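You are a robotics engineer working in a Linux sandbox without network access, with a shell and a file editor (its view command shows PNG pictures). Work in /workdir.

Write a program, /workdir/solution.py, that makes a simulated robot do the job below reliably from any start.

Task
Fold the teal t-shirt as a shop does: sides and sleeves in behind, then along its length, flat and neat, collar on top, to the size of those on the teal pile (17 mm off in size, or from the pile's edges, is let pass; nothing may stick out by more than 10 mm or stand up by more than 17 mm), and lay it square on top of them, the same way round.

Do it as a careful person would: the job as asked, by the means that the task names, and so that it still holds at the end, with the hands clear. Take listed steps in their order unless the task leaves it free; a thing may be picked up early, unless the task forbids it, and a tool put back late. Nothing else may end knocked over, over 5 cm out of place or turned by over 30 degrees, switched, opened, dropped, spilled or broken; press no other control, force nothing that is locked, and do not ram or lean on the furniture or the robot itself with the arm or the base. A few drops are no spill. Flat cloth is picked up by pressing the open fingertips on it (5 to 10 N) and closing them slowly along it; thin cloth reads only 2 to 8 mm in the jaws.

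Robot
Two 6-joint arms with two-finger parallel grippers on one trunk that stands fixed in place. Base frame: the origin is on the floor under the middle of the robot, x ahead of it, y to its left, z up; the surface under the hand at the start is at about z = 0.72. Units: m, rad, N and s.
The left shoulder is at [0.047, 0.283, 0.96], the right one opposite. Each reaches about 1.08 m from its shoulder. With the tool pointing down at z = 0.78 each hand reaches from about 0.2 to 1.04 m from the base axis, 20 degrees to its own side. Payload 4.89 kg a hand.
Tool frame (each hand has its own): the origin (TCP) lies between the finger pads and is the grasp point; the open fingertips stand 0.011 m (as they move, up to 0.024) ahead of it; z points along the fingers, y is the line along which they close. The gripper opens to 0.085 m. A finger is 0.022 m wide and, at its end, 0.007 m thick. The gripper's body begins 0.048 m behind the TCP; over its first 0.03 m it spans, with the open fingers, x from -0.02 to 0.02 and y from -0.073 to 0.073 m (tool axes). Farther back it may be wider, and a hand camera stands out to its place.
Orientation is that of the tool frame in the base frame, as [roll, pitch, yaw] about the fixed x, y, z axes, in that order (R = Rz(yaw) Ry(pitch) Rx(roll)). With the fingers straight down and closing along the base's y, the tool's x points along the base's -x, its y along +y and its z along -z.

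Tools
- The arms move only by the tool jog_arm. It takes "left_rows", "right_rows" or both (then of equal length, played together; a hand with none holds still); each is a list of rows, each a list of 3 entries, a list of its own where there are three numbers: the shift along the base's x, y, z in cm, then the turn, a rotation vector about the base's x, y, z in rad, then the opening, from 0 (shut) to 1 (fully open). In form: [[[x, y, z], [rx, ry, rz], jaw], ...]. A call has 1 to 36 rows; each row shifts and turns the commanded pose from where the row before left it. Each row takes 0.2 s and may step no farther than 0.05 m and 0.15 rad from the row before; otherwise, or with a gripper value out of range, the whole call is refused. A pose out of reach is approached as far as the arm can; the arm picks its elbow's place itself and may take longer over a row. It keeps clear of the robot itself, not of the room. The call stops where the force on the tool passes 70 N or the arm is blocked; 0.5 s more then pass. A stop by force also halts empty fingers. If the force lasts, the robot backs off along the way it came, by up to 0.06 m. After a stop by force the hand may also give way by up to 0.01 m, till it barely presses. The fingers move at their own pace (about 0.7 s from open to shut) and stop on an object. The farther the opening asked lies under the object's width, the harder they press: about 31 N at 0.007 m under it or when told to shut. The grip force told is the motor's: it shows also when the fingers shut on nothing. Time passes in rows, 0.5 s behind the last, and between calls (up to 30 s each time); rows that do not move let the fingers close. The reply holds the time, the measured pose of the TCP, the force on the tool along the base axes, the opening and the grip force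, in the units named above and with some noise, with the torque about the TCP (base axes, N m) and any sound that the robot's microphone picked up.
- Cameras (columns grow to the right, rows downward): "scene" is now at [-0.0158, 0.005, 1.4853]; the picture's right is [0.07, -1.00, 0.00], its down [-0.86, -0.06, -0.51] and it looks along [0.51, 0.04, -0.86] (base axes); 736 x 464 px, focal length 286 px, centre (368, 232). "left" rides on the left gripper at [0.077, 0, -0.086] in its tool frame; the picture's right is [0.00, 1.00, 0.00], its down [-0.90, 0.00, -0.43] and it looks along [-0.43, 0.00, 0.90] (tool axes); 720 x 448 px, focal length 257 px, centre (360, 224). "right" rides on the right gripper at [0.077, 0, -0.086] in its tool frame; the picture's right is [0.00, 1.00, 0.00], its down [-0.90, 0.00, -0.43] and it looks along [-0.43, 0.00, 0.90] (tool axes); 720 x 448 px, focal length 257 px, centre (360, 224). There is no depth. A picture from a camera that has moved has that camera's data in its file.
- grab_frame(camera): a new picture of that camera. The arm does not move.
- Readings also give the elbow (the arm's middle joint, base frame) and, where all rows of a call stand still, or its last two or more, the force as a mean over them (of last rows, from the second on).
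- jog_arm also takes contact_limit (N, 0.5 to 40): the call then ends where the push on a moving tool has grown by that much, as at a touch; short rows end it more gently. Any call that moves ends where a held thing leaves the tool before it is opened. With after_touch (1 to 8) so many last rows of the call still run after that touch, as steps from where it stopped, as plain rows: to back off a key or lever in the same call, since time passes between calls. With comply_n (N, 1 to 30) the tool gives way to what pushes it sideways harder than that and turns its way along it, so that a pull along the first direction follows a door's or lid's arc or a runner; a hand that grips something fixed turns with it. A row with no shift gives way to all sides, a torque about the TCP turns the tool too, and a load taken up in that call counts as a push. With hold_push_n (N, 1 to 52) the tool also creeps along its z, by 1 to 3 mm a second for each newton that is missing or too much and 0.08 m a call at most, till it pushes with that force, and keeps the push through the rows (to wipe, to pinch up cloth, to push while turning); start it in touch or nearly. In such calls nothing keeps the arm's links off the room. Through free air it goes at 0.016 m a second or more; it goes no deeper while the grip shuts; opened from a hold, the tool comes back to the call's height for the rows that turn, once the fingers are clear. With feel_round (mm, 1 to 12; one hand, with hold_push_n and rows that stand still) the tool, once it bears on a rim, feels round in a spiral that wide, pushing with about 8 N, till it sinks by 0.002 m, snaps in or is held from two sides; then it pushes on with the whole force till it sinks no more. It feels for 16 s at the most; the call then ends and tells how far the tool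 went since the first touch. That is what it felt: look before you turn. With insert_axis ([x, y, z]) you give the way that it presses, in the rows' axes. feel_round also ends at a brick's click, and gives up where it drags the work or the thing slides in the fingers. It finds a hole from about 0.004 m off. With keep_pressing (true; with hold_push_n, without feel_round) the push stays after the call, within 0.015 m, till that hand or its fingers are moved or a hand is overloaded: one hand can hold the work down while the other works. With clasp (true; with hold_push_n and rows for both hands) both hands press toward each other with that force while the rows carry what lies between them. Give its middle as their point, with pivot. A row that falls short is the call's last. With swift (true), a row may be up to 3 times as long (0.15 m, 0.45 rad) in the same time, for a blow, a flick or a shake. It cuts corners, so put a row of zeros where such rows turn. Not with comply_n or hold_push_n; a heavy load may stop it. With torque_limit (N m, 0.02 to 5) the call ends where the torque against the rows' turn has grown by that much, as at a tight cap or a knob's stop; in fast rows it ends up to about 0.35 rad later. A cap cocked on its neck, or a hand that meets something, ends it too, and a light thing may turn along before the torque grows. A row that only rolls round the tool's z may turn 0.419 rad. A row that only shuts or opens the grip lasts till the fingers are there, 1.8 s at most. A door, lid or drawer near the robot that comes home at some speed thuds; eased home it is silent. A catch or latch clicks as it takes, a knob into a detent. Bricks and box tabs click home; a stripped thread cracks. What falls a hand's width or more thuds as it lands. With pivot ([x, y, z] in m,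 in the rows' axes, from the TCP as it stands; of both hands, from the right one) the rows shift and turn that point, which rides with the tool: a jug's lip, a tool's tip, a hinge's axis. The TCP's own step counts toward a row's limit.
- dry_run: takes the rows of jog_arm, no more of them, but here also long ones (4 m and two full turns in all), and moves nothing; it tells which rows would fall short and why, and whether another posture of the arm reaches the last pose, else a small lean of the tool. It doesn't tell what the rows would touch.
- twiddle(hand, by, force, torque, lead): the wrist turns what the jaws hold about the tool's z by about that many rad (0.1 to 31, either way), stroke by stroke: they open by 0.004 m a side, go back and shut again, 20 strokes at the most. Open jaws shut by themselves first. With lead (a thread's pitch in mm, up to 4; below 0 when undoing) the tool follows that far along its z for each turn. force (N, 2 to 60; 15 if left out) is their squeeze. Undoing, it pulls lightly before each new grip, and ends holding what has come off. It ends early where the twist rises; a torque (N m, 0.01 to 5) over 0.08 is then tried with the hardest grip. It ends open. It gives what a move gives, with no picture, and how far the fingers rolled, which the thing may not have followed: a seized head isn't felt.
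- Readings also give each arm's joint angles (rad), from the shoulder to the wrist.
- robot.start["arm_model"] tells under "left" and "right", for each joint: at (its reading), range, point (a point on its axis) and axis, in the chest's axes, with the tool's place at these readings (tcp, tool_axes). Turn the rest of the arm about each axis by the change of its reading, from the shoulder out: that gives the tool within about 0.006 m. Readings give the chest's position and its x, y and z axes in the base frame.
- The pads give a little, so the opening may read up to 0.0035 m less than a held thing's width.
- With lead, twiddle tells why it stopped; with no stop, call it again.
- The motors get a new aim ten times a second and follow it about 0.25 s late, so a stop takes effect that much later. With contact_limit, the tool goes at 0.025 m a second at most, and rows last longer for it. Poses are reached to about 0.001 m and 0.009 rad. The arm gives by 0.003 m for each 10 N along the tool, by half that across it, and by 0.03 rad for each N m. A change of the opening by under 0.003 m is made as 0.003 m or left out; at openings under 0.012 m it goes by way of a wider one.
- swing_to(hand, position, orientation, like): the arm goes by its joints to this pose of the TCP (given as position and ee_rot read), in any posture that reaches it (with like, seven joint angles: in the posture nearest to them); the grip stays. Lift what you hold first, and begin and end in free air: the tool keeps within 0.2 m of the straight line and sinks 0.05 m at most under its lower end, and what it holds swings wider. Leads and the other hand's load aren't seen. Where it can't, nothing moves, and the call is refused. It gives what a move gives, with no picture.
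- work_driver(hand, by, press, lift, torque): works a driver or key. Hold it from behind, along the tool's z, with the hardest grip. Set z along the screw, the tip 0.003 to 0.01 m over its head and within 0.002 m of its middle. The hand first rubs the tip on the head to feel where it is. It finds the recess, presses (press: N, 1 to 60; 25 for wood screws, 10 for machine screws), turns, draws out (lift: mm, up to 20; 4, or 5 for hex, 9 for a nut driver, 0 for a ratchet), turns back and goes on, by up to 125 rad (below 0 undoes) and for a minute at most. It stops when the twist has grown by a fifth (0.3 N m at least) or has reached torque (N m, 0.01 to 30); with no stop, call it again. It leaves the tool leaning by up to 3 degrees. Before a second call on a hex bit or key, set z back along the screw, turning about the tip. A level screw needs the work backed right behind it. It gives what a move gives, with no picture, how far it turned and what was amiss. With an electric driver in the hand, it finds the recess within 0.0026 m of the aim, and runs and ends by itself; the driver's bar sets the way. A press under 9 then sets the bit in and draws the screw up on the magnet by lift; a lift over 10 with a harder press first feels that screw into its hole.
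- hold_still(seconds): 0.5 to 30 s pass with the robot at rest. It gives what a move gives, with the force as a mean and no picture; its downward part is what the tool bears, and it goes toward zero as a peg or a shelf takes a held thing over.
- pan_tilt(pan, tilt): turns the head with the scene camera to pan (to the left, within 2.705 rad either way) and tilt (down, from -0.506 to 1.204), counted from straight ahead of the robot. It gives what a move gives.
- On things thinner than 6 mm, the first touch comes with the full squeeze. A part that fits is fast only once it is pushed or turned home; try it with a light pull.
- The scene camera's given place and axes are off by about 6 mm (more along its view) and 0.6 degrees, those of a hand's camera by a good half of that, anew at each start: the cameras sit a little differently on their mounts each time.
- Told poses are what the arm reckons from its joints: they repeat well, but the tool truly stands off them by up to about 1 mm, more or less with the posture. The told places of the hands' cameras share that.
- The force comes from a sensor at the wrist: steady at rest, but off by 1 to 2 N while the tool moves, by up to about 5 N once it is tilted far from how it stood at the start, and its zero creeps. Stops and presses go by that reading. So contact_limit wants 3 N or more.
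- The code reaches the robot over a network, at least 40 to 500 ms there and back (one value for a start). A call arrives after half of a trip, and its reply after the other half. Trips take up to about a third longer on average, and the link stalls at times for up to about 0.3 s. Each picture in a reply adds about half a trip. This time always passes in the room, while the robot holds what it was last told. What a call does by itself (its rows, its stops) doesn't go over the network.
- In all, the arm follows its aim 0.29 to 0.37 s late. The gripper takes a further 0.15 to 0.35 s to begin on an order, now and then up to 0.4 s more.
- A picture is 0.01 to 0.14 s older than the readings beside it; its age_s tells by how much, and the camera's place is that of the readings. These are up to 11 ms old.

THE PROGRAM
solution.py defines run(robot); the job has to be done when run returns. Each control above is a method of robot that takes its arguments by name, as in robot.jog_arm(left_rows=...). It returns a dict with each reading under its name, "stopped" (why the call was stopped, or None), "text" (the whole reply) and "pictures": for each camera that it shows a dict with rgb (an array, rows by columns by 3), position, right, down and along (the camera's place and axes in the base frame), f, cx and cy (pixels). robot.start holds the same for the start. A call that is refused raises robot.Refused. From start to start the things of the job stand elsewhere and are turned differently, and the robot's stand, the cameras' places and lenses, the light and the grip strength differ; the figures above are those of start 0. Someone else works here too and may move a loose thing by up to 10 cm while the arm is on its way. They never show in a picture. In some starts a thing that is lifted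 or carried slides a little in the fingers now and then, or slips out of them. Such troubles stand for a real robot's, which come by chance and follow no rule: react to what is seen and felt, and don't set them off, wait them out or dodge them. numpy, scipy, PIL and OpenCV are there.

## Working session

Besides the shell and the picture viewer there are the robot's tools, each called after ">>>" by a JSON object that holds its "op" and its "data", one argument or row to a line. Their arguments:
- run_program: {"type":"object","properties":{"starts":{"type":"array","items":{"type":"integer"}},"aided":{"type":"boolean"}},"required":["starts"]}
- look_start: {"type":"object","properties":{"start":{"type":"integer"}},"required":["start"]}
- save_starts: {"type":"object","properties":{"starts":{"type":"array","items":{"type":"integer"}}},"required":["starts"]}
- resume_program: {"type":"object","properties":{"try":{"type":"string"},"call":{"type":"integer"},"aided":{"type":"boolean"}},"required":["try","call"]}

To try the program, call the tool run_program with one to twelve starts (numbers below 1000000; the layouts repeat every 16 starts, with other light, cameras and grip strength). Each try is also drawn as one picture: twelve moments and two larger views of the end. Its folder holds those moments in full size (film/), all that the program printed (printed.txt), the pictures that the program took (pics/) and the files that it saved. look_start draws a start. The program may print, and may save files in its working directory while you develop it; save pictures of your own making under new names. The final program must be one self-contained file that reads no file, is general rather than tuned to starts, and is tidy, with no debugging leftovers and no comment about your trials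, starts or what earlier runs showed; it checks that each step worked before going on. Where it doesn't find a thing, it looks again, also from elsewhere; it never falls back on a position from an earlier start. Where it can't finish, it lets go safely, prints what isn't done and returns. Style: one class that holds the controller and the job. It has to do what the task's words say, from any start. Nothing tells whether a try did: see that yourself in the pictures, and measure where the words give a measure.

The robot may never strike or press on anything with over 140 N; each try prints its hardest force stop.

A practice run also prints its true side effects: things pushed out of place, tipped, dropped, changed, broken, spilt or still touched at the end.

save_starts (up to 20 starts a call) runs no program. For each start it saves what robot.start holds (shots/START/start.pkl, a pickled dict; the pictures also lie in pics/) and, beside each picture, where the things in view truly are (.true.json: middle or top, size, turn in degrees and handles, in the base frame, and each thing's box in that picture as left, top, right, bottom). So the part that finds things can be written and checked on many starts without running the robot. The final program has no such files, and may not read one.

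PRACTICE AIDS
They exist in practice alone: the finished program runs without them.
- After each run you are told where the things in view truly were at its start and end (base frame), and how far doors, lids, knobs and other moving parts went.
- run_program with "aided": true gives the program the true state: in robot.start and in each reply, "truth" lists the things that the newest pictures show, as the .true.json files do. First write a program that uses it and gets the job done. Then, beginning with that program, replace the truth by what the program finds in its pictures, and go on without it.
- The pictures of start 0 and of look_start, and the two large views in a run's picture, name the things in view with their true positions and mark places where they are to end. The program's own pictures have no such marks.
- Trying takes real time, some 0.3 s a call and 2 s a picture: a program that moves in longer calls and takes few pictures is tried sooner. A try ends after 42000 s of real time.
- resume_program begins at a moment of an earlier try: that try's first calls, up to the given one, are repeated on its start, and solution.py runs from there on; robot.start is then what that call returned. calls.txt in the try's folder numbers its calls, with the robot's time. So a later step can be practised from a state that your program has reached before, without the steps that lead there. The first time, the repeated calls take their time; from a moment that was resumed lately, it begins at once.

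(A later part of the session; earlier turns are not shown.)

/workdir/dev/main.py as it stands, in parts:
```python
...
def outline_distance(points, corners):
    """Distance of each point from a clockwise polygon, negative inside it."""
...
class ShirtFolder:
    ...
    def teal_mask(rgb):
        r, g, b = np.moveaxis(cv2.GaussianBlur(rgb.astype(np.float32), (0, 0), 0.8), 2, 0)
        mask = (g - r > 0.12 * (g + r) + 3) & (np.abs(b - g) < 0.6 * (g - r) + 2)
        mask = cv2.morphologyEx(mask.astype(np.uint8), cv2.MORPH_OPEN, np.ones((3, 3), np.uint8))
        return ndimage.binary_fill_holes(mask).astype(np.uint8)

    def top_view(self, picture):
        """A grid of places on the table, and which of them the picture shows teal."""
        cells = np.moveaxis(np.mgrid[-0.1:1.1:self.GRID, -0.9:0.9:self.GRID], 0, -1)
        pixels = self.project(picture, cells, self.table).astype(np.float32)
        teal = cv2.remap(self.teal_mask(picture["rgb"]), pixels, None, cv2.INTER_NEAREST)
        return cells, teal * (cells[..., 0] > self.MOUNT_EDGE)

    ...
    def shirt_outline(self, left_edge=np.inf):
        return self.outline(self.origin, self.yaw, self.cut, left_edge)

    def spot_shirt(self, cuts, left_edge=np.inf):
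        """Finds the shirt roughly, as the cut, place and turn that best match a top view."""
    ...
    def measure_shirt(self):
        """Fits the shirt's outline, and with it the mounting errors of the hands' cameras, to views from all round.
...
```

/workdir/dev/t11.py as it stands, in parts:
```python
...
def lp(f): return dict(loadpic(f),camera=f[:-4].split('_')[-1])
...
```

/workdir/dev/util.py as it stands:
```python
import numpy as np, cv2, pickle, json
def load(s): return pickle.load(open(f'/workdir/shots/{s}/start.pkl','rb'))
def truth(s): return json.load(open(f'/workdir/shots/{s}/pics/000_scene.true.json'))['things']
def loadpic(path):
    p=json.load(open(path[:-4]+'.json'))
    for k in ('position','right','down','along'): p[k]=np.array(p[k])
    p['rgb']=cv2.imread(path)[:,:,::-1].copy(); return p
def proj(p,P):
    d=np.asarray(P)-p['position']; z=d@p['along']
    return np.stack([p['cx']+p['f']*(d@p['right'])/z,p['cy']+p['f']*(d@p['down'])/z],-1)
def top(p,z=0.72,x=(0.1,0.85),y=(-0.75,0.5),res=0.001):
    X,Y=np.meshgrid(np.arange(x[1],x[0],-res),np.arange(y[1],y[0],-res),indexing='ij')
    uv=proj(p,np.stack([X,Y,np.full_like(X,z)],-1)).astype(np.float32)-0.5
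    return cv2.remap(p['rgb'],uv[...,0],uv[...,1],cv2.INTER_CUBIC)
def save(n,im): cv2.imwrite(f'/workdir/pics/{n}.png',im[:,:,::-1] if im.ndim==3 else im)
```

```bash
cd /workdir; sed -n 420,700p solution.py
```

```text
            return np.r_[outline_distance(points, self.outline(origin, yaw, cut)) / 0.001, x[3:] / spreads]

        fit = least_squares(lambda x: misfit(np.r_[x, 0 * spreads]), np.r_[self.origin, self.yaw],
                            loss="soft_l1", f_scale=3, max_nfev=15)
        fit = least_squares(misfit, np.r_[fit.x, 0 * spreads], loss="soft_l1", f_scale=2, x_scale=0.01, max_nfev=12)
        fit = least_squares(misfit, fit.x, loss="cauchy", f_scale=2, x_scale=0.01, max_nfev=30)
        if sum(map(len, edges)) < 300 or np.median(np.abs(fit.fun)) > 1.2:
            return None
        self.origin, self.yaw, self.cut, errors = unpack(fit.x)
        self.mount_error.update(errors)
        return views

    def measure_first_fold(self):
        """Finds the shirt again by its open side; gives how far the folded edge is off, at hem and sleeve."""
        self.spot_shirt([self.cut], self.pile.width / 2)
        picture = self.look_down(self.at(self.cut[self.NECK_POINT, 0] / 2, -0.03), self.yaw + np.pi / 2, 0.36)
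        self.rest()
        points = self.edges([picture], self.table + self.CLOTH)
        near_outline = np.abs(outline_distance(points, self.shirt_outline(self.pile.width / 2))) < 0.04
        open_side = points[near_outline & (self.on_shirt(points)[:, 1] < 0.04)]
        if len(open_side) < 100:
            return None
        fit = least_squares(lambda x: outline_distance(open_side, self.outline(x[:2], x[2], self.cut)),
                            np.r_[self.origin, self.yaw], loss="soft_l1", f_scale=0.001)
        self.origin, self.yaw = fit.x[:2], fit.x[2]
        along, across = self.on_shirt(points[near_outline]).T
        folded = (across > 0.04) & (along > 0.03) & (along < self.cut[self.SHOULDER, 0] - 0.01)
        if np.median(np.abs(fit.fun)) > 0.002 or folded.sum() < 50:
            return None
        line = np.polyfit(along[folded], across[folded], 1)
        return np.polyval(line, [0.045, self.cut[self.CUFF_HIGH, 0]]) - (self.pile.width / 2 - self.TUCK)

    # ---- measuring folded shirts ----

    @staticmethod
    def fit_box(points, towards=None):
        """The rectangle round an edge. Its collar is the end that points towards a yaw, or else the hollow one."""
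        _, (a, b), degrees = cv2.minAreaRect(points.astype(np.float32))
        yaw, turn = np.radians(degrees) + (np.pi / 2 if b > a else 0), 0.0
        for _ in range(3):
            yaw += turn
            u, v = axes(yaw) @ points.T
            middle_u, middle_v = (u.min() + u.max()) / 2, (v.min() + v.max()) / 2
            flanks = [(np.abs(u - middle_u) < 0.36 * np.ptp(u)) & side for side in (v > middle_v, v < middle_v)]
            if min(flank.sum() for flank in flanks) < 10:
                return None
            left, right = (np.polyfit(u[flank] - middle_u, v[flank], 1) for flank in flanks)
            turn, middle_v = (left + right) / 2
        width = left[1] - right[1]
        if towards is None:
            spine = u[np.argsort(np.abs(v - middle_v))[:len(u) // 10]]
            reverse = u.max() - spine.max() < spine.min() - u.min()
        else:
            reverse = np.cos(yaw - towards) < 0
        return Box(np.array([middle_u, middle_v]) @ axes(yaw), wrap(yaw + np.pi * reverse), np.ptp(u), width, points)

    def measure_box(self, near, z, height, towards=None, view_yaw=0.0, hidden=None):
        """Measures the folded cloth nearest to a point from straight above it, its edge taken to lie at height z.
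        What lies within the outline `hidden` is left out. Gives None if no such cloth is seen."""
        for _ in range(3):
            picture = self.look_down(near, view_yaw, height)
            if hidden is not None:
                corners = [np.rint(self.project(picture, hidden, self.table + self.CLOTH)).astype(np.int32)]
                wood = (130, 100, 60)
                painted = cv2.fillPoly(picture["rgb"].copy(), corners, wood)
                picture["rgb"] = cv2.polylines(painted, corners, True, wood, 3)
            boxes = []
            for pixels in self.edge_pixels(picture):
                points = self.on_plane(picture, pixels, z)
                hull = cv2.convexHull(points.astype(np.float32))[:, 0]
                boxes.append(self.fit_box(points[np.abs(outline_distance(points, hull)) < 0.022], towards))
            boxes = [box for box in boxes if box and box.width > 0.1 and np.linalg.norm(box.centre - near) < 0.16]
            if not boxes:
                height = min(height + 0.06, 0.42)
                continue
            box = min(boxes, key=lambda box: np.linalg.norm(box.centre - near))
            if np.linalg.norm(box.centre - near) < 0.025:
                return box
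            near = box.centre
        return None

    def measure_pile(self, near, hidden=None):
        z = self.table + 0.03 if self.pile_top is None else self.pile_top - 0.015
        pile = self.measure_box(near, z, 0.36, hidden=hidden)
        if pile:
            self.pile = pile
        return pile is not None

    def find_pile(self, views):
        """Measures the largest teal patch beside the open shirt; where these views show none, it looks about."""
        for pictures in chain([views], ([picture] for picture in self.looks_about())):
            patches = []
            for picture in pictures:
                cells, teal = self.top_view(picture)
                teal[teal > 0] = outline_distance(cells[teal > 0], self.shirt_outline()) > 0.008
                labels, count = ndimage.label(cv2.morphologyEx(teal, cv2.MORPH_OPEN, np.ones((11, 11), np.uint8)))
                patches += [cells[labels == label] for label in range(1, count + 1)]
            patches = [points for points in patches if 0.012 < len(points) * self.GRID ** 2 < 0.1]
            if patches and self.measure_pile(max(patches, key=len).mean(0), self.shirt_outline()):
                return
        raise RuntimeError("no pile of teal shirts is to be seen")

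    def measure_packet(self):
        """Finds the folded shirt on the table again, and checks that it has the size of those on the pile."""
        packet = self.measure_box(self.packet.centre, self.table + 0.008, 0.3, self.packet.yaw)
        if packet is None:
            return False
        self.packet = packet
        if max(abs(packet.length - self.pile.length), abs(packet.width - self.pile.width)) > 1.5 * self.LET_PASS:
            raise RuntimeError(f"the folded shirt measures {packet.length:.3f} by {packet.width:.3f} m")
        return True

    def measure_laid(self):
        """How far the laid shirt reaches beyond the pile, as [[far, left], [near, right]], and how it is turned on it.
        It is seen from so near that it hides the shirts under it."""
        laid = self.measure_box(self.pile.centre, self.pile_top + 0.012, 0.23, self.pile.yaw)
        if laid is None:
            return None, None
        top, pile = (box.edge @ axes(self.pile.yaw).T for box in (laid, self.pile))
        beyond = np.array([top.max(0) - pile.max(0) - (self.COLLAR_POINTS, 0), pile.min(0) - top.min(0)])
        return beyond, wrap(laid.yaw - self.pile.yaw)

    # ---- handling cloth ----

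    def holding(self):
        return all(self.reply[hand + "_finger_gap"] > 0.001 for hand in HANDS)

    def come_down(self, down, outline):
        """Brings the fingertips down on the cloth, unless a last look from above shows that it has been moved."""
        self.move(shifted(down, rise=0.17), {"rows": 2})
        if self.has_moved(outline, self.table + 0.008, [hand for hand in HANDS if hand in down]):
            self.rest()
            return False
        self.move(shifted(down, rise=0.03), shifted(down, rows=3))
        return True

    def pinch(self, grips, outline, gap, height, press=7, tilt=0.0, last_tilt=None):
        """Presses the open fingertips on the cloth and closes them along it, the inner finger staying in place.
        The wrists lean out over the edge by tilt, or at the end by last_tilt, so that a thick edge is bent up less.
        Unless both hands have caught the cloth, they let go and draw back."""
        def at(outward, opening, lean, rise=0.0, rows=1):
            return dict({hand: pose(grip.point + outward * grip.out, self.table + height + rise, grip.yaw, opening,
                                    lean * grip.out) for hand, grip in grips.items()}, rows=rows)

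        down = at(gap / 2, gap, tilt)
        if not self.come_down(down, outline):
            return False
        closing = [at(0.002, 0, tilt, rows=gap / 0.0068)]
        if last_tilt:
            closing = [at(0.009, 0.018, tilt, rows=(gap - 0.018) / 0.0068), {"rows": 2},
                       at(0.007, 0.018, last_tilt, 0.002), at(0.005, 0, last_tilt, 0.001, rows=3), {}]
        self.move({}, *closing, {}, hold_push_n=press)
        if self.holding():
            return True
        self.move(*self.comb_out(self.poses, {hand: grip.out for hand, grip in grips.items()}))
        self.rest()
        return False

    @staticmethod
    def comb_out(held, ways, gap=0.022):
        """Legs that open a little and draw the fingers off over the edge, which combs out the pinched pleat."""
        off = shifted(held, {hand: 0.035 * way for hand, way in ways.items()}, gap=gap)
        return [shifted(held, rise=0.006, gap=gap), shifted(held, rise=0.007, gap=gap, rows=2),
                shifted(off, rise=0.012, rows=3), shifted(off, rise=0.07),
                {hand: pose(off[hand][:2], off[hand][2] + 0.14, off[hand][3], gap) for hand in ways}]

    def is_snagged(self, hand):
        """Whether cloth still hangs on a finger of a lifted, open hand. If so, the picture above the fingers changes
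        sharply as they move; their shadows change it only softly."""
        views = []
        for gap in self.poses[hand][4] + np.array([0.028, 0]):
            self.robot.jog_arm(**{hand + "_rows": 2 * [[[0, 0, 0], [0, 0, 0], float(gap / OPEN)]]})
            picture = self.picture(hand)
            views.append(np.log(picture["rgb"][:int(picture["cy"]) + 15].mean(2) + 10))
        sharp, soft = (cv2.GaussianBlur(views[1] - views[0], (0, 0), blur) for blur in (2, 5))
        return np.mean(np.abs(sharp - soft) > 0.1) > 0.015

    def shake_off(self, hand):
        """Frees a hand from a snagged cuff by shaking it along the cuff's edge."""
        stroke, jaw = 6 * self.tcp(self.poses[hand])[1][:, 0], float(self.poses[hand][4] / OPEN)
        rows = [[(way * stroke).tolist(), [0, 0, 0], jaw] for way in 3 * (1, 0, -1, 0)]
        for _ in range(self.TRIES):
            if not self.is_snagged(hand):
                return
            self.reply = self.robot.jog_arm(**{hand + "_rows": rows}, swift=True)
            self.adopt_reading(hand, self.poses[hand][4])

    def turn_over(self, grips, creases, across, heights, lean, begun=0.0, gap=0.022, cuff_hand=None):
        """Carries the held edge over the crease (a point of it for each hand), the cloth hanging straight under the
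        hands, and lets it go at the given heights. The wrists lean, as far as the arms allow, so that the edge comes
        down flat. If it slips from a hand before it is over the crease, it is laid back and False is given."""
        reach = {hand: (grip.point - creases[hand]) @ across for hand, grip in grips.items()}
        ways = {hand: grip.out - 2 * (grip.out @ across) * across for hand, grip in grips.items()}
        ends = {hand: grip.point - 2 * reach[hand] * across + 0.035 * ways[hand] for hand, grip in grips.items()}
        leans = {hand: min(lean, self.lean_limit(hand, ends[hand], ways[hand]) - 0.06) for hand in grips}
        count = 2 * int(np.ceil(max(reach.values()) / 0.026))

        def leg(share, spare=0.0):
            poses = {}
            for hand, grip in grips.items():
                skew = np.arcsin(grip.out[0] * across[1] - grip.out[1] * across[0])
                z = self.CLOTH + share * (heights[hand] - self.CLOTH) + 0.8 * reach[hand] * (1 - abs(2 * share - 1))
                poses[hand] = pose(grip.point - 2 * share * reach[hand] * across, self.table + z,
                                   grip.yaw + 2 * share * skew, 0, share * (leans[hand] + spare) * ways[hand])
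            return poses

        shares = np.linspace(0, 1, count + 1)[max(1, int(begun * count)):]
        for _ in range(6):
            legs = [leg(share, spare=0.06) for share in shares]
            cramped = self.falling_short(legs + self.comb_out(legs[-1], ways, gap))
            if not cramped:
                break
            leans.update({hand: leans[hand] - 0.13 for hand in cramped})
        over = True
        if self.move(*map(leg, shares), until_lost=True):
            over = begun > 0 or (self.poses["left"][:2] - creases["left"]) @ across < -0.01
            self.move(dict(leg(1 if over else 0.03), rows=count / 2))
        *off, up = self.comb_out(self.poses, ways if over else {hand: grip.out for hand, grip in grips.items()}, gap)
        self.move(*off)
        if cuff_hand:
            self.shake_off(cuff_hand)
        self.move(up)
        self.rest()
        return over

    def push(self, down, goal, settle=2):
        """Slides the cloth under the lightly pressed fingertips, and lifts them off."""
        self.move(shifted(down, rows=settle), goal, hold_push_n=4)
        self.move(shifted(goal, rise=0.12))

    def slide_shirt(self, spots, shift):
        """Slides the open shirt over the table; spots gives each hand's place on it and yaw."""
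        down = {hand: pose(point, self.table + self.CLOTH, yaw, 0.04) for hand, (point, yaw) in spots.items()}
        if self.come_down(down, self.shirt_outline()):
            self.push(down, shifted(down, shift, rows=np.linalg.norm(shift) / 0.015))

    def has_room(self):
        """Whether the hands get at the open shirt's edges. If not, it is slid away from the robot or from the pile."""
        chest = self.cut[self.SHOULDER, 0] - 0.04
        ahead = heading(self.yaw)
        lack = (self.MOUNT_EDGE + 0.072 - min(self.at(0, across)[0] for across in (-0.07, 0.07))) / ahead[0]
        if lack > 0.005:
            spots = {hand: (self.at(chest, 0.11 * side), self.yaw) for hand, side in SIDE.items()}
            self.slide_shirt(spots, lack * ahead)
            return False
        hem, low, high = self.cut[[self.HEM, self.CUFF_LOW, self.CUFF_HIGH]] * (1, -1)
        gripped = [self.at(*point) for point in (hem + (0.03, 0), hem + (0.07, 0), (low + high) / 2, high)]
        x, y = self.at(self.BITE / 2, -self.HEM_SPAN) - self.shoulder["right"][:2]
        lack = max(0.055 - cdist(gripped, self.pile.edge).min(),
                   np.sqrt(max((self.NEAREST + 0.045) ** 2 - x ** 2, 0)) - y)
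        if lack > 0.008:
            spots = {"left": (self.at(chest - 0.035, 0.19), self.yaw),
                     "right": (self.at(0.06, 0.125), self.yaw + np.pi)}
            self.slide_shirt(spots, lack * heading(min(self.yaw, 0) + np.pi / 2))
            return False
        return True

    def fold_side(self, sleeve_hand, outline, sleeve_height, off=(0.0, 0.0)):
        """Folds in the side of that hand, which takes the cuff while the other takes the side at the hem.
        The crease is set off to the left by so much, at the hem and at the sleeve."""
        side = SIDE[sleeve_hand]
        hem_hand = "right" if sleeve_hand == "left" else "left"
        ahead, across = axes(self.yaw) * [[1], [side]]
        low, high = self.cut[self.CUFF_LOW], self.cut[self.CUFF_HIGH]
        slant = np.arctan2(*(high - low)[::-1])
        out = across * np.cos(slant) - ahead * np.sin(slant)
        cuff = self.at(*(low + 0.7 * (high - low)) * (1, side))
        hem = self.at(0.045, side * self.cut[self.HEM, 1])
        hem = hem + ahead * max(self.MOUNT_EDGE + 0.058 - hem[0], 0) / ahead[0]
        grips = {hem_hand: Grip(hem - self.BITE * across, across, self.yaw + side * np.pi),
                 sleeve_hand: Grip(cuff - (self.BITE + 0.001) * out, out, self.yaw + side * slant)}
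        if not self.pinch(grips, outline, self.BITE + 0.011, self.CLOTH):
            return False
        self.origin = self.origin + self.DRAWN * across
        grips = {hand: grip._replace(point=grip.point + self.DRAWN * across) for hand, grip in grips.items()}
        lines = side * (self.pile.width / 2 - self.TUCK - self.BULGE) + off
        creases = {hem_hand: self.at(0, lines[0]), sleeve_hand: self.at(0, lines[1])}
        heights = {hem_hand: 0.01, sleeve_hand: sleeve_height}
        return self.turn_over(grips, creases, across, heights, lean=0.7, cuff_hand=sleeve_hand)

    # ---- laying the packet over onto the pile ----
```

```bash
cd /workdir; sed -n 700,940p solution.py
```

```text
    # ---- laying the packet over onto the pile ----

    def hang(self):
        """How far the packet hangs down from the hands that hold its fold."""
        return self.packet.length - self.FOLD_BITE + 0.012

    def over_pile(self, along, rise, leans, gap):
        """Both hands at the fold, so far ahead of where they are to end and so high above the pile.
        Leans gives for each hand how far its wrist leans ahead and to the left."""
        yaw = self.pile.yaw + self.SKEW
        ahead, left = axes(yaw)
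        end = self.pile.centre + heading(self.pile.yaw) * (self.FOLD_BITE - self.packet.length / 2)
        leg = {}
        for (hand, side), lean in zip(SIDE.items(), leans):
            point = (end + (along + 0.015 * max(lean[0], 0) - gap / 2 * np.cos(lean[0])) * ahead
                     + (side * self.FOLD_SPAN - 0.01 * lean[1]) * left)
            leg[hand] = pose(point, self.pile_top + rise + gap / 2 * abs(np.sin(lean[0])), yaw - side * np.pi / 2,
                             gap, lean @ axes(yaw))
        x, y = leg["right"][:2] + self.HAND * leg["right"][5:] - self.shoulder["right"][:2]
        arm_yaw = np.arctan2(y, x) - np.arcsin(min(self.ARM_OFFSET / np.hypot(x, y), 0.5))
        leg["right"][3] = min(leg["right"][3], arm_yaw + self.WRIST_TURN)
        return leg

    def laying_legs(self, short, far_leans, near_leans):
        """The legs that bring the hanging packet over the pile's far edge (or so much short of it), that lay it down
        toward the robot, and that let it go."""
        hang = self.hang()
        farthest = hang + 0.01 - short

        def at(along, rise, gap=0.0, rows=1):
            share = along / farthest if gap == 0 else 0
            return dict(self.over_pile(along, rise, near_leans + share * (far_leans - near_leans), gap), rows=rows)

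        bring = [at(farthest, hang + 0.025, rows=rows) for rows in (14, 3)]
        lay = []
        for share in np.linspace(0, 1, 11):
            back, up = (heading((1 - share) * np.pi / 2) + (share, 1 - share)) / 2
            lay.append(at(farthest + back * (0.015 - farthest), 0.024 + up * (hang - 0.032), rows=1 + (share > 0.55)))
        lay += [at(0, 0.022, rows=2), at(0, 0.014)]
        let_go = [at(0, 0.014, 0.045, 4), at(0, 0.014, 0.045, 2), at(-0.02, 0.026, 0.035, 3),
                  at(-0.015, 0.042, 0.035, 2), at(0.005, 0.06, 0.035, 2)]
        return bring, lay, let_go + [shifted(let_go[-1], {"left": (0.08, 0.1), "right": (0.08, 0.02)}, 0.06, rows=6)]

    def plan_laying(self):
        """The laying legs with the mildest leans at which both arms reach over the pile without meeting."""
        def near_cost(leans):
            lack = self.lack_of_room(self.laying_legs(0, leans, leans)[2])
            return (leans ** 2 * (1, 3)).sum() + np.ptp(leans[:, 0]) ** 2 + 100 * lack

        def far_cost(option):
            short, ((lean, aside), _) = option
            bring, lay, _ = self.laying_legs(*option, near)
            return (short / 0.016) ** 2 + (lean + 0.55) ** 2 + 8 * aside + 500 * self.lack_of_room(bring[:1] + lay[::2])

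        near = min((np.array([[left, aside], [right, 0]]) for left, right, aside
                    in product(np.arange(0, 0.9, 0.08), np.arange(0, 0.7, 0.08), (0, 0.1, 0.2))), key=near_cost)
        far = min(((short, np.array([[lean, aside], [max(lean, -0.9), 0]])) for short, lean, aside
                   in product(0.01 * np.arange(5), (-1.15, -0.9, -0.6, -0.3, 0, 0.2), 0.09 * np.arange(5))),
                  key=far_cost)
        legs = self.laying_legs(*far, near)
        if self.lack_of_room(chain(*legs)) > 0.008:
            raise RuntimeError("the two hands don't get to the pile together")
        return legs

    # ---- the steps of the job: each looks first, and gives False if it is to be taken up again ----

    def survey(self):
        """Measures the open shirt and the pile; the first time, it also feels how high the table and the pile are."""
        overview = self.spot_shirt([scale * self.CUT for scale in (0.9, 1.0, 1.1)])
        if self.pile_top is None:
            beside = self.at(0.15, self.cut[self.HEM, 1] + 0.06)
            self.table = self.feel_height("left", beside, self.table + 0.025, self.table - 0.03)
        views = self.measure_shirt()
        if views is None:
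            return False
        self.find_pile(views + [overview])
        if self.pile_top is None:
            self.far_limit = self.shirt_outline()[:, 0].max() + 0.025
            self.pile_top = self.feel_height("right", self.pile.centre, self.table + 0.09, self.table + 0.005)
            self.measure_pile(self.pile.centre, self.shirt_outline())
        self.rest()
        return True

    def fold_left_side(self):
        return self.survey() and self.has_room() and self.fold_side("left", self.shirt_outline(), 0.01)

    def fold_right_side(self):
        off = self.measure_first_fold()
        if off is None:
            return False
        if np.abs(off).max() > 2 * self.LET_PASS:
            raise RuntimeError("the left side has not stayed folded")
        return self.fold_side("right", self.shirt_outline(self.pile.width / 2), 0.018, np.clip(off, -0.015, 0.015))

    def fold_length(self):
        """Lifts the hem, draws the strip nearer to give the hands room at the collar, and lays the hem there."""
        strip = self.measure_box(self.at(self.cut[self.NECK_POINT, 0] / 2, 0), self.table + 0.005, 0.34,
                                 self.yaw, self.yaw + np.pi / 2)
        if strip is None:
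            return False
        if abs(strip.width - self.pile.width) > 2 * self.LET_PASS:
            raise RuntimeError(f"with its sides folded in the shirt is {strip.width:.3f} m wide")
        self.origin, self.yaw = strip.centre - heading(strip.yaw) * strip.length / 2, strip.yaw
        edge = self.on_shirt(strip.edge)
        hem = np.median(edge[(edge[:, 0] < 0.03) & (np.abs(edge[:, 1]) < 0.07), 0])

        def grips():
            return {hand: Grip(self.at(hem + self.BITE, side * self.HEM_SPAN), -heading(self.yaw),
                               self.yaw - side * np.pi / 2) for hand, side in SIDE.items()}

        if not self.pinch(grips(), strip.edge, self.BITE + 0.012, 0.004, tilt=0.06):
            return False
        back = min(min(p[0] for p in self.poses.values()) - self.MOUNT_EDGE - 0.035, 0.075)
        self.move(*[shifted(self.poses, along * heading(self.yaw), rise, rows=rows)
                    for along, rise, rows in ((0, 0.06, 3), (-back, 0.15, 5), (0.09 - back, 0.145, 3))])
        seen = self.on_shirt(self.edges([self.picture(hand) for hand in HANDS], self.table + 0.004))
        seen = seen[(np.abs(seen[:, 1]) < strip.width / 2 + 0.025) & (seen[:, 0] < strip.length + 0.01)]
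        if len(seen) < 50:
            raise RuntimeError("the collar is not to be seen beyond the lifted hem")
        collar = np.percentile(seen[:, 0], 99.5)
        shift, turn = self.register(seen[seen[:, 0] > collar - 0.17], edge, (collar - strip.length, 0))
        self.origin, self.yaw = self.at(*shift), self.yaw + turn
        self.packet = self.pile._replace(centre=self.at(strip.length - self.pile.length / 2, 0), yaw=self.yaw)
        lean = min(self.free_lean(self.at(strip.length, side * self.HEM_SPAN) for side in (1, -1)), 0.55)
        creases = dict.fromkeys(HANDS, self.at(strip.length - self.pile.length, 0))
        return self.turn_over(grips(), creases, -heading(self.yaw), dict.fromkeys(HANDS, 0.02), lean,
                              begun=0.5, gap=0.026)

    def turn_round(self):
        """Spins the packet under two fingertips until its collar points at the robot."""
        if not self.measure_packet():
            return False
        centre, yaw = self.packet.centre, self.packet.yaw
        turn = wrap(-yaw - np.pi / 2) - np.pi / 2
        if abs(turn) < 0.25:
            return True
        hand_yaw = wrap(2 * yaw) / 2 + np.pi / 2
        down = {"right": pose(centre, self.table + 0.012, hand_yaw, 0.08)}
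        place = np.minimum(centre, (self.far_limit - 0.23, np.inf))
        if self.come_down(down, self.packet.edge):
            self.push(down, {"right": pose(place, self.table + 0.012, hand_yaw + 1.05 * turn, 0.08)})
            self.packet = self.packet._replace(centre=place, yaw=np.pi)
        return False

    def lay_on_pile(self):
        """Lifts the packet by its fold until it hangs, and lays it down on the pile on its other face.
        If it slips from a hand on the way up, or the pile has been moved, it is laid back on the table."""
        if not (self.measure_pile(self.pile.centre) and self.turn_round()):
            return False
        self.rest()
        bring, lay, let_go = self.plan_laying()
        yaw, hang = wrap(self.packet.yaw - np.pi), self.hang()
        out, left = axes(yaw)
        fold = self.packet.centre + out * (self.packet.length / 2 - self.FOLD_BITE)
        grips = {hand: Grip(fold + side * self.FOLD_SPAN * left, out, yaw - side * np.pi / 2)
                 for hand, side in SIDE.items()}

        def over_table(back, height, rows):
            return dict({hand: pose(grip.point - back * hang * out, self.table + height, grip.yaw, 0)
                         for hand, grip in grips.items()}, rows=rows)

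        lean = np.clip(self.free_lean(grip.point for grip in grips.values()), 0.18, self.FOLD_TILT)
        if not self.pinch(grips, self.packet.edge, self.FOLD_BITE + 0.014, 0.0076, press=8, tilt=0.18, last_tilt=lean):
            return False
        clear = self.pile_top - self.table + hang + 0.025
        lost = self.move(over_table(0.33, 0.56 * hang, 5), over_table(0.7, 0.94 * hang, 4), over_table(0.7, clear, 3),
                         until_lost=True)
        if not lost and self.holding():
            self.move(*bring)
            if not self.has_moved(self.pile.edge, self.pile_top - 0.015, HANDS):
                self.move(*lay)
                self.move(*let_go)
                self.rest()
                return True
        way_back = [over_table(1, clear, 14), over_table(1, hang - 0.01, 3), over_table(0.6, 0.62 * hang, 5)]
        self.move(*[leg for leg in way_back if leg["left"][2] < self.poses["left"][2] + 0.01], over_table(0, 0.016, 8))
        self.move(*self.comb_out(self.poses, dict.fromkeys(HANDS, out), 0.04))
        self.rest()
        return False

    def square_up(self):
        """Checks the laid shirt against the pile's edges. Where one is near its limit and the opposite one has room to
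        spare, the shirt is first nudged over with two fingertips."""
        for nudges_left in (2, 1, 0):
            beyond, turn = self.measure_laid()
            if beyond is None:
                return False
            tight = (beyond.max(0) > 0.8 * self.STICK_OUT) | (beyond.min(0) < -0.7 * self.LET_PASS)
            shift = (tight * (beyond[1] - beyond[0]) / 2) @ axes(self.pile.yaw)
            off_in_size = np.abs(beyond.sum(0)).max() > self.LET_PASS
            if off_in_size or not nudges_left or (np.linalg.norm(shift) < 0.0025 and abs(turn) < 0.06):
                break
            down = self.upright("right", self.pile.centre - 0.015 * heading(self.pile.yaw), self.pile_top + 0.01,
                                self.pile.yaw + np.pi / 2, 0.08)
            goal = shifted(down, shift + np.clip(shift, -self.SLACK, self.SLACK), rows=4)
            goal["right"][3] -= np.clip(turn, -0.1, 0.1)
            self.move(shifted(down, rise=0.04), shifted(down, rows=3))
            self.push(down, goal, settle=8)
        self.rest()
        if off_in_size or beyond.max() > self.STICK_OUT or beyond.min() < -self.LET_PASS:
            millimetres = np.round(1000 * beyond.ravel())
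            raise RuntimeError(f"its far, left, near and right edges lie {millimetres} mm beyond the pile's")
        return True

    def let_go(self):
        """Sets down what the hands may hold, and takes them clear."""
        low = {hand: p.copy() for hand, p in self.poses.items()}
        for p in low.values():
            if p[4] == 0:
                p[2] = min(p[2], self.pile_top + 0.04)
        try:
            opened = shifted(low, rise=0.005, gap=0.04, rows=4)
            self.move(shifted(low, rows=8), opened, shifted(opened, rise=0.1))
            self.rest()
        except (RuntimeError, self.robot.Refused) as trouble:
            print("The hands could not be taken clear:", trouble)

    def do_job(self):
        steps = [("folding the left side in", self.fold_left_side),
                 ("folding the right side in", self.fold_right_side),
                 ("folding the shirt along its length", self.fold_length),
                 ("turning it round", self.turn_round),
                 ("laying it on the pile", self.lay_on_pile),
                 ("setting it square with the pile's edges", self.square_up)]
        for number, (_, step) in enumerate(steps):
            try:
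                if not any(step() for _ in range(self.TRIES)):
                    raise RuntimeError(f"it did not work in {self.TRIES} tries")
            except (RuntimeError, ValueError, self.robot.Refused) as trouble:
                self.let_go()
                print(f"Not done: {', '.join(name for name, _ in steps[number:])}. Reason: {trouble}.")
                return
        print("The shirt lies folded on the pile.")


def run(robot):
    ShirtFolder(robot).do_job()
```

View /workdir/runs/058_start95016/film.png

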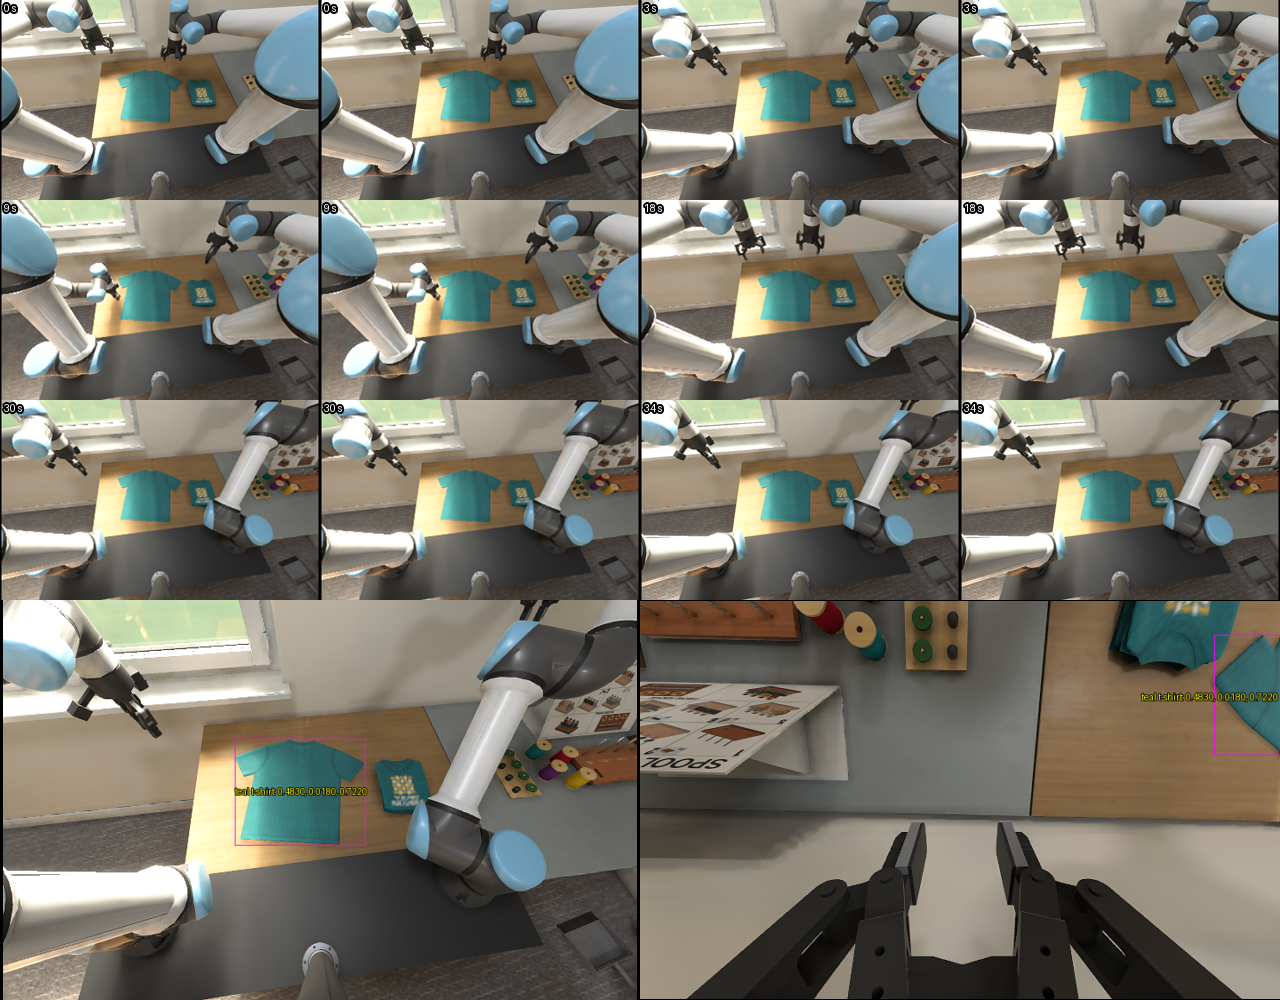

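```bash
cd /workdir/dev; cat t11.py; sed -n 1,40p tv3.py; cat mont.py; ls ../shots | wc -l; ls ../runs | wc -l
```

```text
# shows what has_moved saw
import sys,glob,re,pickle
from util import *
import main
def pics(run):
    d='/workdir/runs/'+run; L=[l for l in open(d+'/printed.txt') if ' grab_frame ' in l]; F=sorted(glob.glob(d+'/pics/*.png'))[-len(L):]
    return [(l.split()[2],f) for l,f in zip(L,F)]
def lp(f): return dict(loadpic(f),camera=f[:-4].split('_')[-1])
def folder(run,tag):
    class R: start=load(0)
    s=main.ShirtFolder(R); st=pickle.load(open(f'/workdir/runs/{run}/state_{tag}.pkl','rb')); s.__dict__.update(st); s.pile=main.Box(*s.pile); s.packet=s.packet and main.Box(*s.packet); return s
if __name__=='__main__':
  ims=[]
  for run,key,tag in (('030_start0','fold_length/pinch','strip'),('030_start8','lay_on_pile/has_moved','spun'),('030_start7','lay_on_pile/pinch','spun')):
    P=pics(run); s=folder(run,tag); i=[j for j,(w,f) in enumerate(P) if key in w][0]
    if tag=='strip':
        s.look_down=lambda *a:lp(P[i-1][1]); ref=s.measure_box(s.at(0.225,0),s.table+0.005,0.3,s.yaw).edge; z=s.table+0.008
    elif 'pinch' in key: ref=s.packet.edge; z=s.table+0.008
    else: ref=s.pile.edge; z=s.pile_top-0.015
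    for w,f in P[i:i+2]:
        p=lp(f); im=p['rgb'].copy(); cv2.polylines(im,[np.rint(s.project(p,ref,z)).astype(np.int32)],True,(255,255,0),1)
        for px in s.edge_pixels(p):
            for a,q in zip(px,s.on_plane(p,px,z)):
                dd=cv2.pointPolygonTest(ref.astype(np.float32),tuple(q),True); cv2.circle(im,tuple(a.astype(int).tolist()),1,(255,0,0) if dd>0.012 else (0,0,255),-1)
        ims.append(cv2.resize(im,None,fx=0.75,fy=0.75,interpolation=cv2.INTER_AREA))
  save('m',np.vstack([np.hstack(ims[i:i+2]) for i in range(0,len(ims),2)]))
# tv3.py runprefix cols res : last picture of unaided tries, rectified, with the true pile (red) and 10 mm round it (yellow)
from t11 import *
pre,cols,res=sys.argv[1],int(sys.argv[2]),float(sys.argv[3]); hx,hy=0.14,0.12; ims=[]
for d in sorted(sum([glob.glob(f'/workdir/runs/{p}'+('' if 'start' in p else '*')) for p in pre.split(',')],[])):
    run=d.split('/')[-1]; F=sorted(glob.glob(d+'/pics/*.png'))[3:]
    class R: start=load(0)
    s=main.ShirtFolder(R); it=iter(F); s.move=lambda *a,**k:None; s.picture=lambda c:lp(next(it))
    s.spot_shirt([s.CUT]); assert s.measure_shirt()
    p=lp(F[-1]); shape=(int(round(2*hx/res)),int(round(2*hy/res)))
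    t=truth(int(re.findall(r'start(\d+)',d)[0])%16)[1]; yaw=np.radians(t['yaw']+90)
    U,V=np.meshgrid(hx-res*np.arange(shape[0]),hy-res*np.arange(shape[1]),indexing='ij'); P=np.stack([U,V],-1)@main.axes(yaw)+t['centre'][:2]
    uv=s.project(p,P,0.774).astype(np.float32); im=cv2.remap(p['rgb'],uv[...,0],uv[...,1],cv2.INTER_CUBIC)
    k=main.ShirtFolder.teal_mask(im)>0; e=np.array([U[k].max()-0.1145,V[k].max()-0.0945,-U[k].min()-0.1145,-V[k].min()-0.0945])*1e3
    print(run,'beyond the pile: far %+.0f left %+.0f near %+.0f right %+.0f'%tuple(e),' size off %+.0f x %+.0f'%(e[0]+e[2],e[1]+e[3]))
    g=np.median(im[k][:,1]); im=np.clip(im*(150/max(g,60)),0,255).astype(np.uint8)
    for e,c in ((0,(255,0,0)),(0.01,(255,255,0))): cv2.rectangle(im,(round((hy-0.0945-e)/res),round((hx-0.1145-e)/res)),(round((hy+0.0945+e)/res),round((hx+0.1145+e)/res)),c,1)
    cv2.putText(im,run.replace('_start',' '),(3,12),0,0.45,(0,0,0),1); ims.append(im)
while len(ims)%cols: ims.append(ims[0]*0)
save('t',np.vstack([np.hstack(ims[i:i+cols]) for i in range(0,len(ims),cols)]))
import sys,cv2,numpy as np,glob
# mont.py cols scale files...
cols=int(sys.argv[1]); sc=float(sys.argv[2]); fs=sys.argv[3:]
ims=[]
for f in fs:
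    im=cv2.imread(f); im=cv2.resize(im,(int(720*sc),int(448*sc)),interpolation=cv2.INTER_AREA)
    cv2.putText(im,f.split('/')[-1],(4,14),0,0.45,(0,0,255),1); ims.append(im)
while len(ims)%cols: ims.append(ims[0]*0)
cv2.imwrite('/workdir/pics/m.png',np.vstack([np.hstack(ims[i:i+cols]) for i in range(0,len(ims),cols)]))
31
298
```

```bash
cd /workdir/dev; cat mock.py; diff main.py ../solution.py && echo same
```

```text
# a stand-in robot without physics, to run through every branch of the program offline
import sys,time,copy
from util import *
import main
from main import *
class Mock:
    class Refused(Exception): pass
    def __init__(s,k,fault=None):
        s.start=load(k); s.st={a:b for a,b in s.start.items() if a!='pictures'}; s.n=0; s.fault=fault or {}
        T=truth(k); oc=np.array(T[0]['own_corners'])[:,:2]; s.o=(oc[0]+oc[1])/2; d=np.array(T[0]['neck'][:2])-s.o; s.yaw=np.arctan2(d[1],d[0])
        s.pile=[np.array(T[1]['centre'][:2]),np.radians(T[1]['yaw']+90)]; s.stage=0; s.pk=None
        s.P={h:np.array(s.st[h+'_position']) for h in HANDS}; s.R={h:Rotation.from_euler('xyz',s.st[h+'_ee_rot']) for h in HANDS}; s.g={h:1 for h in HANDS}; s.w={h:0 for h in HANDS}
    def reply(s,stopped=None):
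        r=dict(s.st,stopped=stopped,text='')
        for h in HANDS:
            r[h+'_position']=s.P[h].tolist(); r[h+'_ee_rot']=s.R[h].as_euler('xyz').tolist(); r[h+'_finger_gap']=max(s.g[h]*OPEN,0.004); r[h+'_joint angles']=[0]*6+[SIDE[h]*s.w[h]]
        return r
    def hit(s,name):
        if s.fault.get((name,s.stage),0)>0: s.fault[name,s.stage]-=1; print('  fault',name,s.stage); return True
    def jog_arm(s,contact_limit=None,hold_push_n=None,**kw):
        import traceback; who=[f.name for f in traceback.extract_stack()]; s.n+=1
        n=len(next(iter(kw.values()))); assert 1<=n<=36; p0=copy.deepcopy(s.P); w0=dict(s.w); g0=dict(s.g)
        for i in range(n):
            for key,rows in kw.items():
                h=key[:-5]; d,r,g=rows[i]; assert np.linalg.norm(d)<=5 and np.linalg.norm(r)<=0.15,(who,d,r)
                s.P[h]=s.P[h]+np.array(d)/100; s.R[h]=Rotation.from_rotvec(r)*s.R[h]; s.g[h]=g; s.w[h]+=r[2]
                z=0.762 if np.linalg.norm(s.P[h][:2]-s.pile[0])<0.08 else 0.72
                if contact_limit and s.P[h][2]-0.0233<z: s.P[h][2]=z+0.0233; return s.reply('touch')
                assert s.P[h][2]>z+0.005,who
            if i==2 and s.g['left']==0 and not hold_push_n and s.hit('slip'): return s.reply('it left the tool')
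        if 'come_down' in who and s.P['right'][2]>0.85 and s.hit('moved'):
            s.o=s.o+(0.01,0.07)
            if s.pk: s.pk[0]=s.pk[0]+(0.01,0.07)
        if who[-3]=='lay_on_pile' and s.g['left']==0 and s.P['left'][2]>0.95 and s.hit('pile'): s.pile[0]=s.pile[0]+(0.04,0.05)
        if 'push' in who and hold_push_n:
            d=(s.P['right']-p0['right'])[:2]
            if s.pk: s.pk=[s.pk[0]+d,s.pk[1]+0.95*(s.w['right']-w0['right'])]
            else: s.o=s.o+d
        if who[-3]=='fold_length': s.o=s.o-0.11*heading(s.yaw)
        if who[-3]=='pinch' and hold_push_n:
            s.at=copy.deepcopy(s.P)
            if s.hit('miss'): return dict(s.reply(),left_finger_gap=0)
        if g0['left']==0 and s.g['left']>0 and np.linalg.norm((p0['left']-s.at['left'])[:2])>0.07:
            s.stage+=1
            if s.stage==3: s.pk=[s.o+0.337*heading(s.yaw),s.yaw]
            if s.stage==4: s.pk=[s.pile[0]+(0.006,-0.005),s.pile[1]+0.03]
        return s.reply()
    def dry_run(s,**kw): return {'text':''}
    def pan_tilt(s,**kw): return s.reply()
    def grab_frame(s,camera):
        p=dict(s.start['pictures'][camera])
        if camera!='scene':
            M=s.R[camera].as_matrix(); p.update(position=s.P[camera]+M@(0.077,0,-0.086),right=M@(0,1,0),down=M@(-0.9023,0,-0.4311),along=M@(-0.4311,0,0.9023))
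        v,u=np.mgrid[:p['rgb'].shape[0],:p['rgb'].shape[1]]+0.5
        ray=((u-p['cx'])/p['f'])[...,None]*p['right']+((v-p['cy'])/p['f'])[...,None]*p['down']+p['along']
        half=np.array([[-.113,.091],[.1,.091],[.113,.055],[.1,.025]]); box=lambda c,y:np.vstack([half,half[::-1]*(1,-1)])@axes(y)+c
        c=np.vstack([ShirtFolder.CUT,ShirtFolder.CUT[::-1]*(1,-1)]); c[:,1]=np.clip(c[:,1],-0.087 if s.stage>1 else -1,0.087 if s.stage else 1)
        m=0
        for poly,z in ((box(*s.pile),0.747),(box(*s.pk),0.774 if s.stage==4 else 0.728) if s.pk else (c@axes(s.yaw)+s.o,0.723)):
            if s.fault.get('no')==z: continue
            tex=cv2.fillPoly(np.zeros((2000,2000),np.uint8),[np.rint((poly+(0.5,1))*1000).astype(np.int32)],255)
            q=((p['position']+ray*(z-p['position'][2])/np.minimum(ray[...,2:],-1e-3))[...,:2]+(0.5,1))*1000
            m=np.maximum(m,cv2.remap(tex,q.astype(np.float32),None,cv2.INTER_LINEAR)/255)
        p['rgb']=(m[...,None]*(40,130,130)+(1-m[...,None])*(190,150,100)).astype(np.uint8)
        return {'pictures':{camera:p}}
def one(a):
    import io,contextlib,traceback
    o=io.StringIO(); t=time.time()
    with contextlib.redirect_stdout(o):
        r=Mock(*a)
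        try: main.run(r)
        except Exception: traceback.print_exc(file=o)
    return f'{a[0]} stage {r.stage} moves {r.n} {time.time()-t:.0f}s '+o.getvalue().replace('\n  fault',' fault').strip()
if __name__=='__main__':
    jobs=[(k,) for k in range(16)]+[(5,{(f,st):1 for st in range(4)}) for f in('miss','moved','slip','pile')]+[(5,{'no':0.747}),(5,{'no':0.723}),(5,{('miss',3):9})]
    from multiprocessing import Pool
    with Pool(4) as p:
        for l in p.imap(one,jobs): print(l,flush=True)
same
```

```bash
cd /workdir/dev; cat > fp.py <<'EOF'
# replays find_pile's patch choice on a run's pictures
from t11 import *
from main import *
def prep(d):
    F=sorted(glob.glob(d+'/pics/*.png'))[3:]
    class R: start=load(0)
    s=main.ShirtFolder(R); it=iter(F); s.move=lambda *a,**k:None; s.picture=lambda c:lp(next(it))
    ov=s.spot_shirt([s.CUT]); views=s.measure_shirt()
    return s,views+[ov],it
if __name__=='__main__':
    d='/workdir/runs/'+sys.argv[1]
    s,V,it=prep(d); ims=[]
    t=truth(int(re.findall(r'start(\d+)',d)[0])%16)[1]; print('true pile',t['centre'])
    for p in V:
        cells,teal=s.top_view(p)
        teal[teal>0]=outline_distance(cells[teal>0],s.shirt_outline())>0.008
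        labels,count=ndimage.label(cv2.morphologyEx(teal,cv2.MORPH_OPEN,np.ones((11,11),np.uint8)))
        print(p['camera'],[(np.round(cells[labels==l].mean(0),2).tolist(),round((labels==l).sum()*s.GRID**2,3)) for l in range(1,count+1)])
        im=p['rgb'].copy(); cv2.drawContours(im,cv2.findContours(s.teal_mask(p['rgb']),cv2.RETR_EXTERNAL,cv2.CHAIN_APPROX_NONE)[0],-1,(255,0,0),2); ims.append(cv2.resize(im,(480,300),interpolation=cv2.INTER_AREA))
    while len(ims)%3: ims.append(ims[0]*0)
    save('m',np.vstack([np.hstack(ims[i:i+3]) for i in range(0,len(ims),3)]))
EOF
python3 fp.py 058_start95016
```

```text
true pile [0.419, -0.368, 0.751]
left [([0.39, -0.33], np.float64(0.01)), ([0.47, -0.44], np.float64(0.018))]
right [([0.41, -0.31], np.float64(0.006)), ([0.47, -0.41], np.float64(0.015))]
left [([0.41, -0.34], np.float64(0.007)), ([0.47, -0.44], np.float64(0.016))]
right [([0.33, -0.45], np.float64(0.002)), ([0.39, -0.32], np.float64(0.008)), ([0.46, -0.43], np.float64(0.013))]
left []
right []
scene [([0.34, -0.66], np.float64(0.016)), ([0.38, -0.36], np.float64(0.019)), ([0.49, -0.4], np.float64(0.021)), ([0.71, -0.77], np.float64(0.071))]
```

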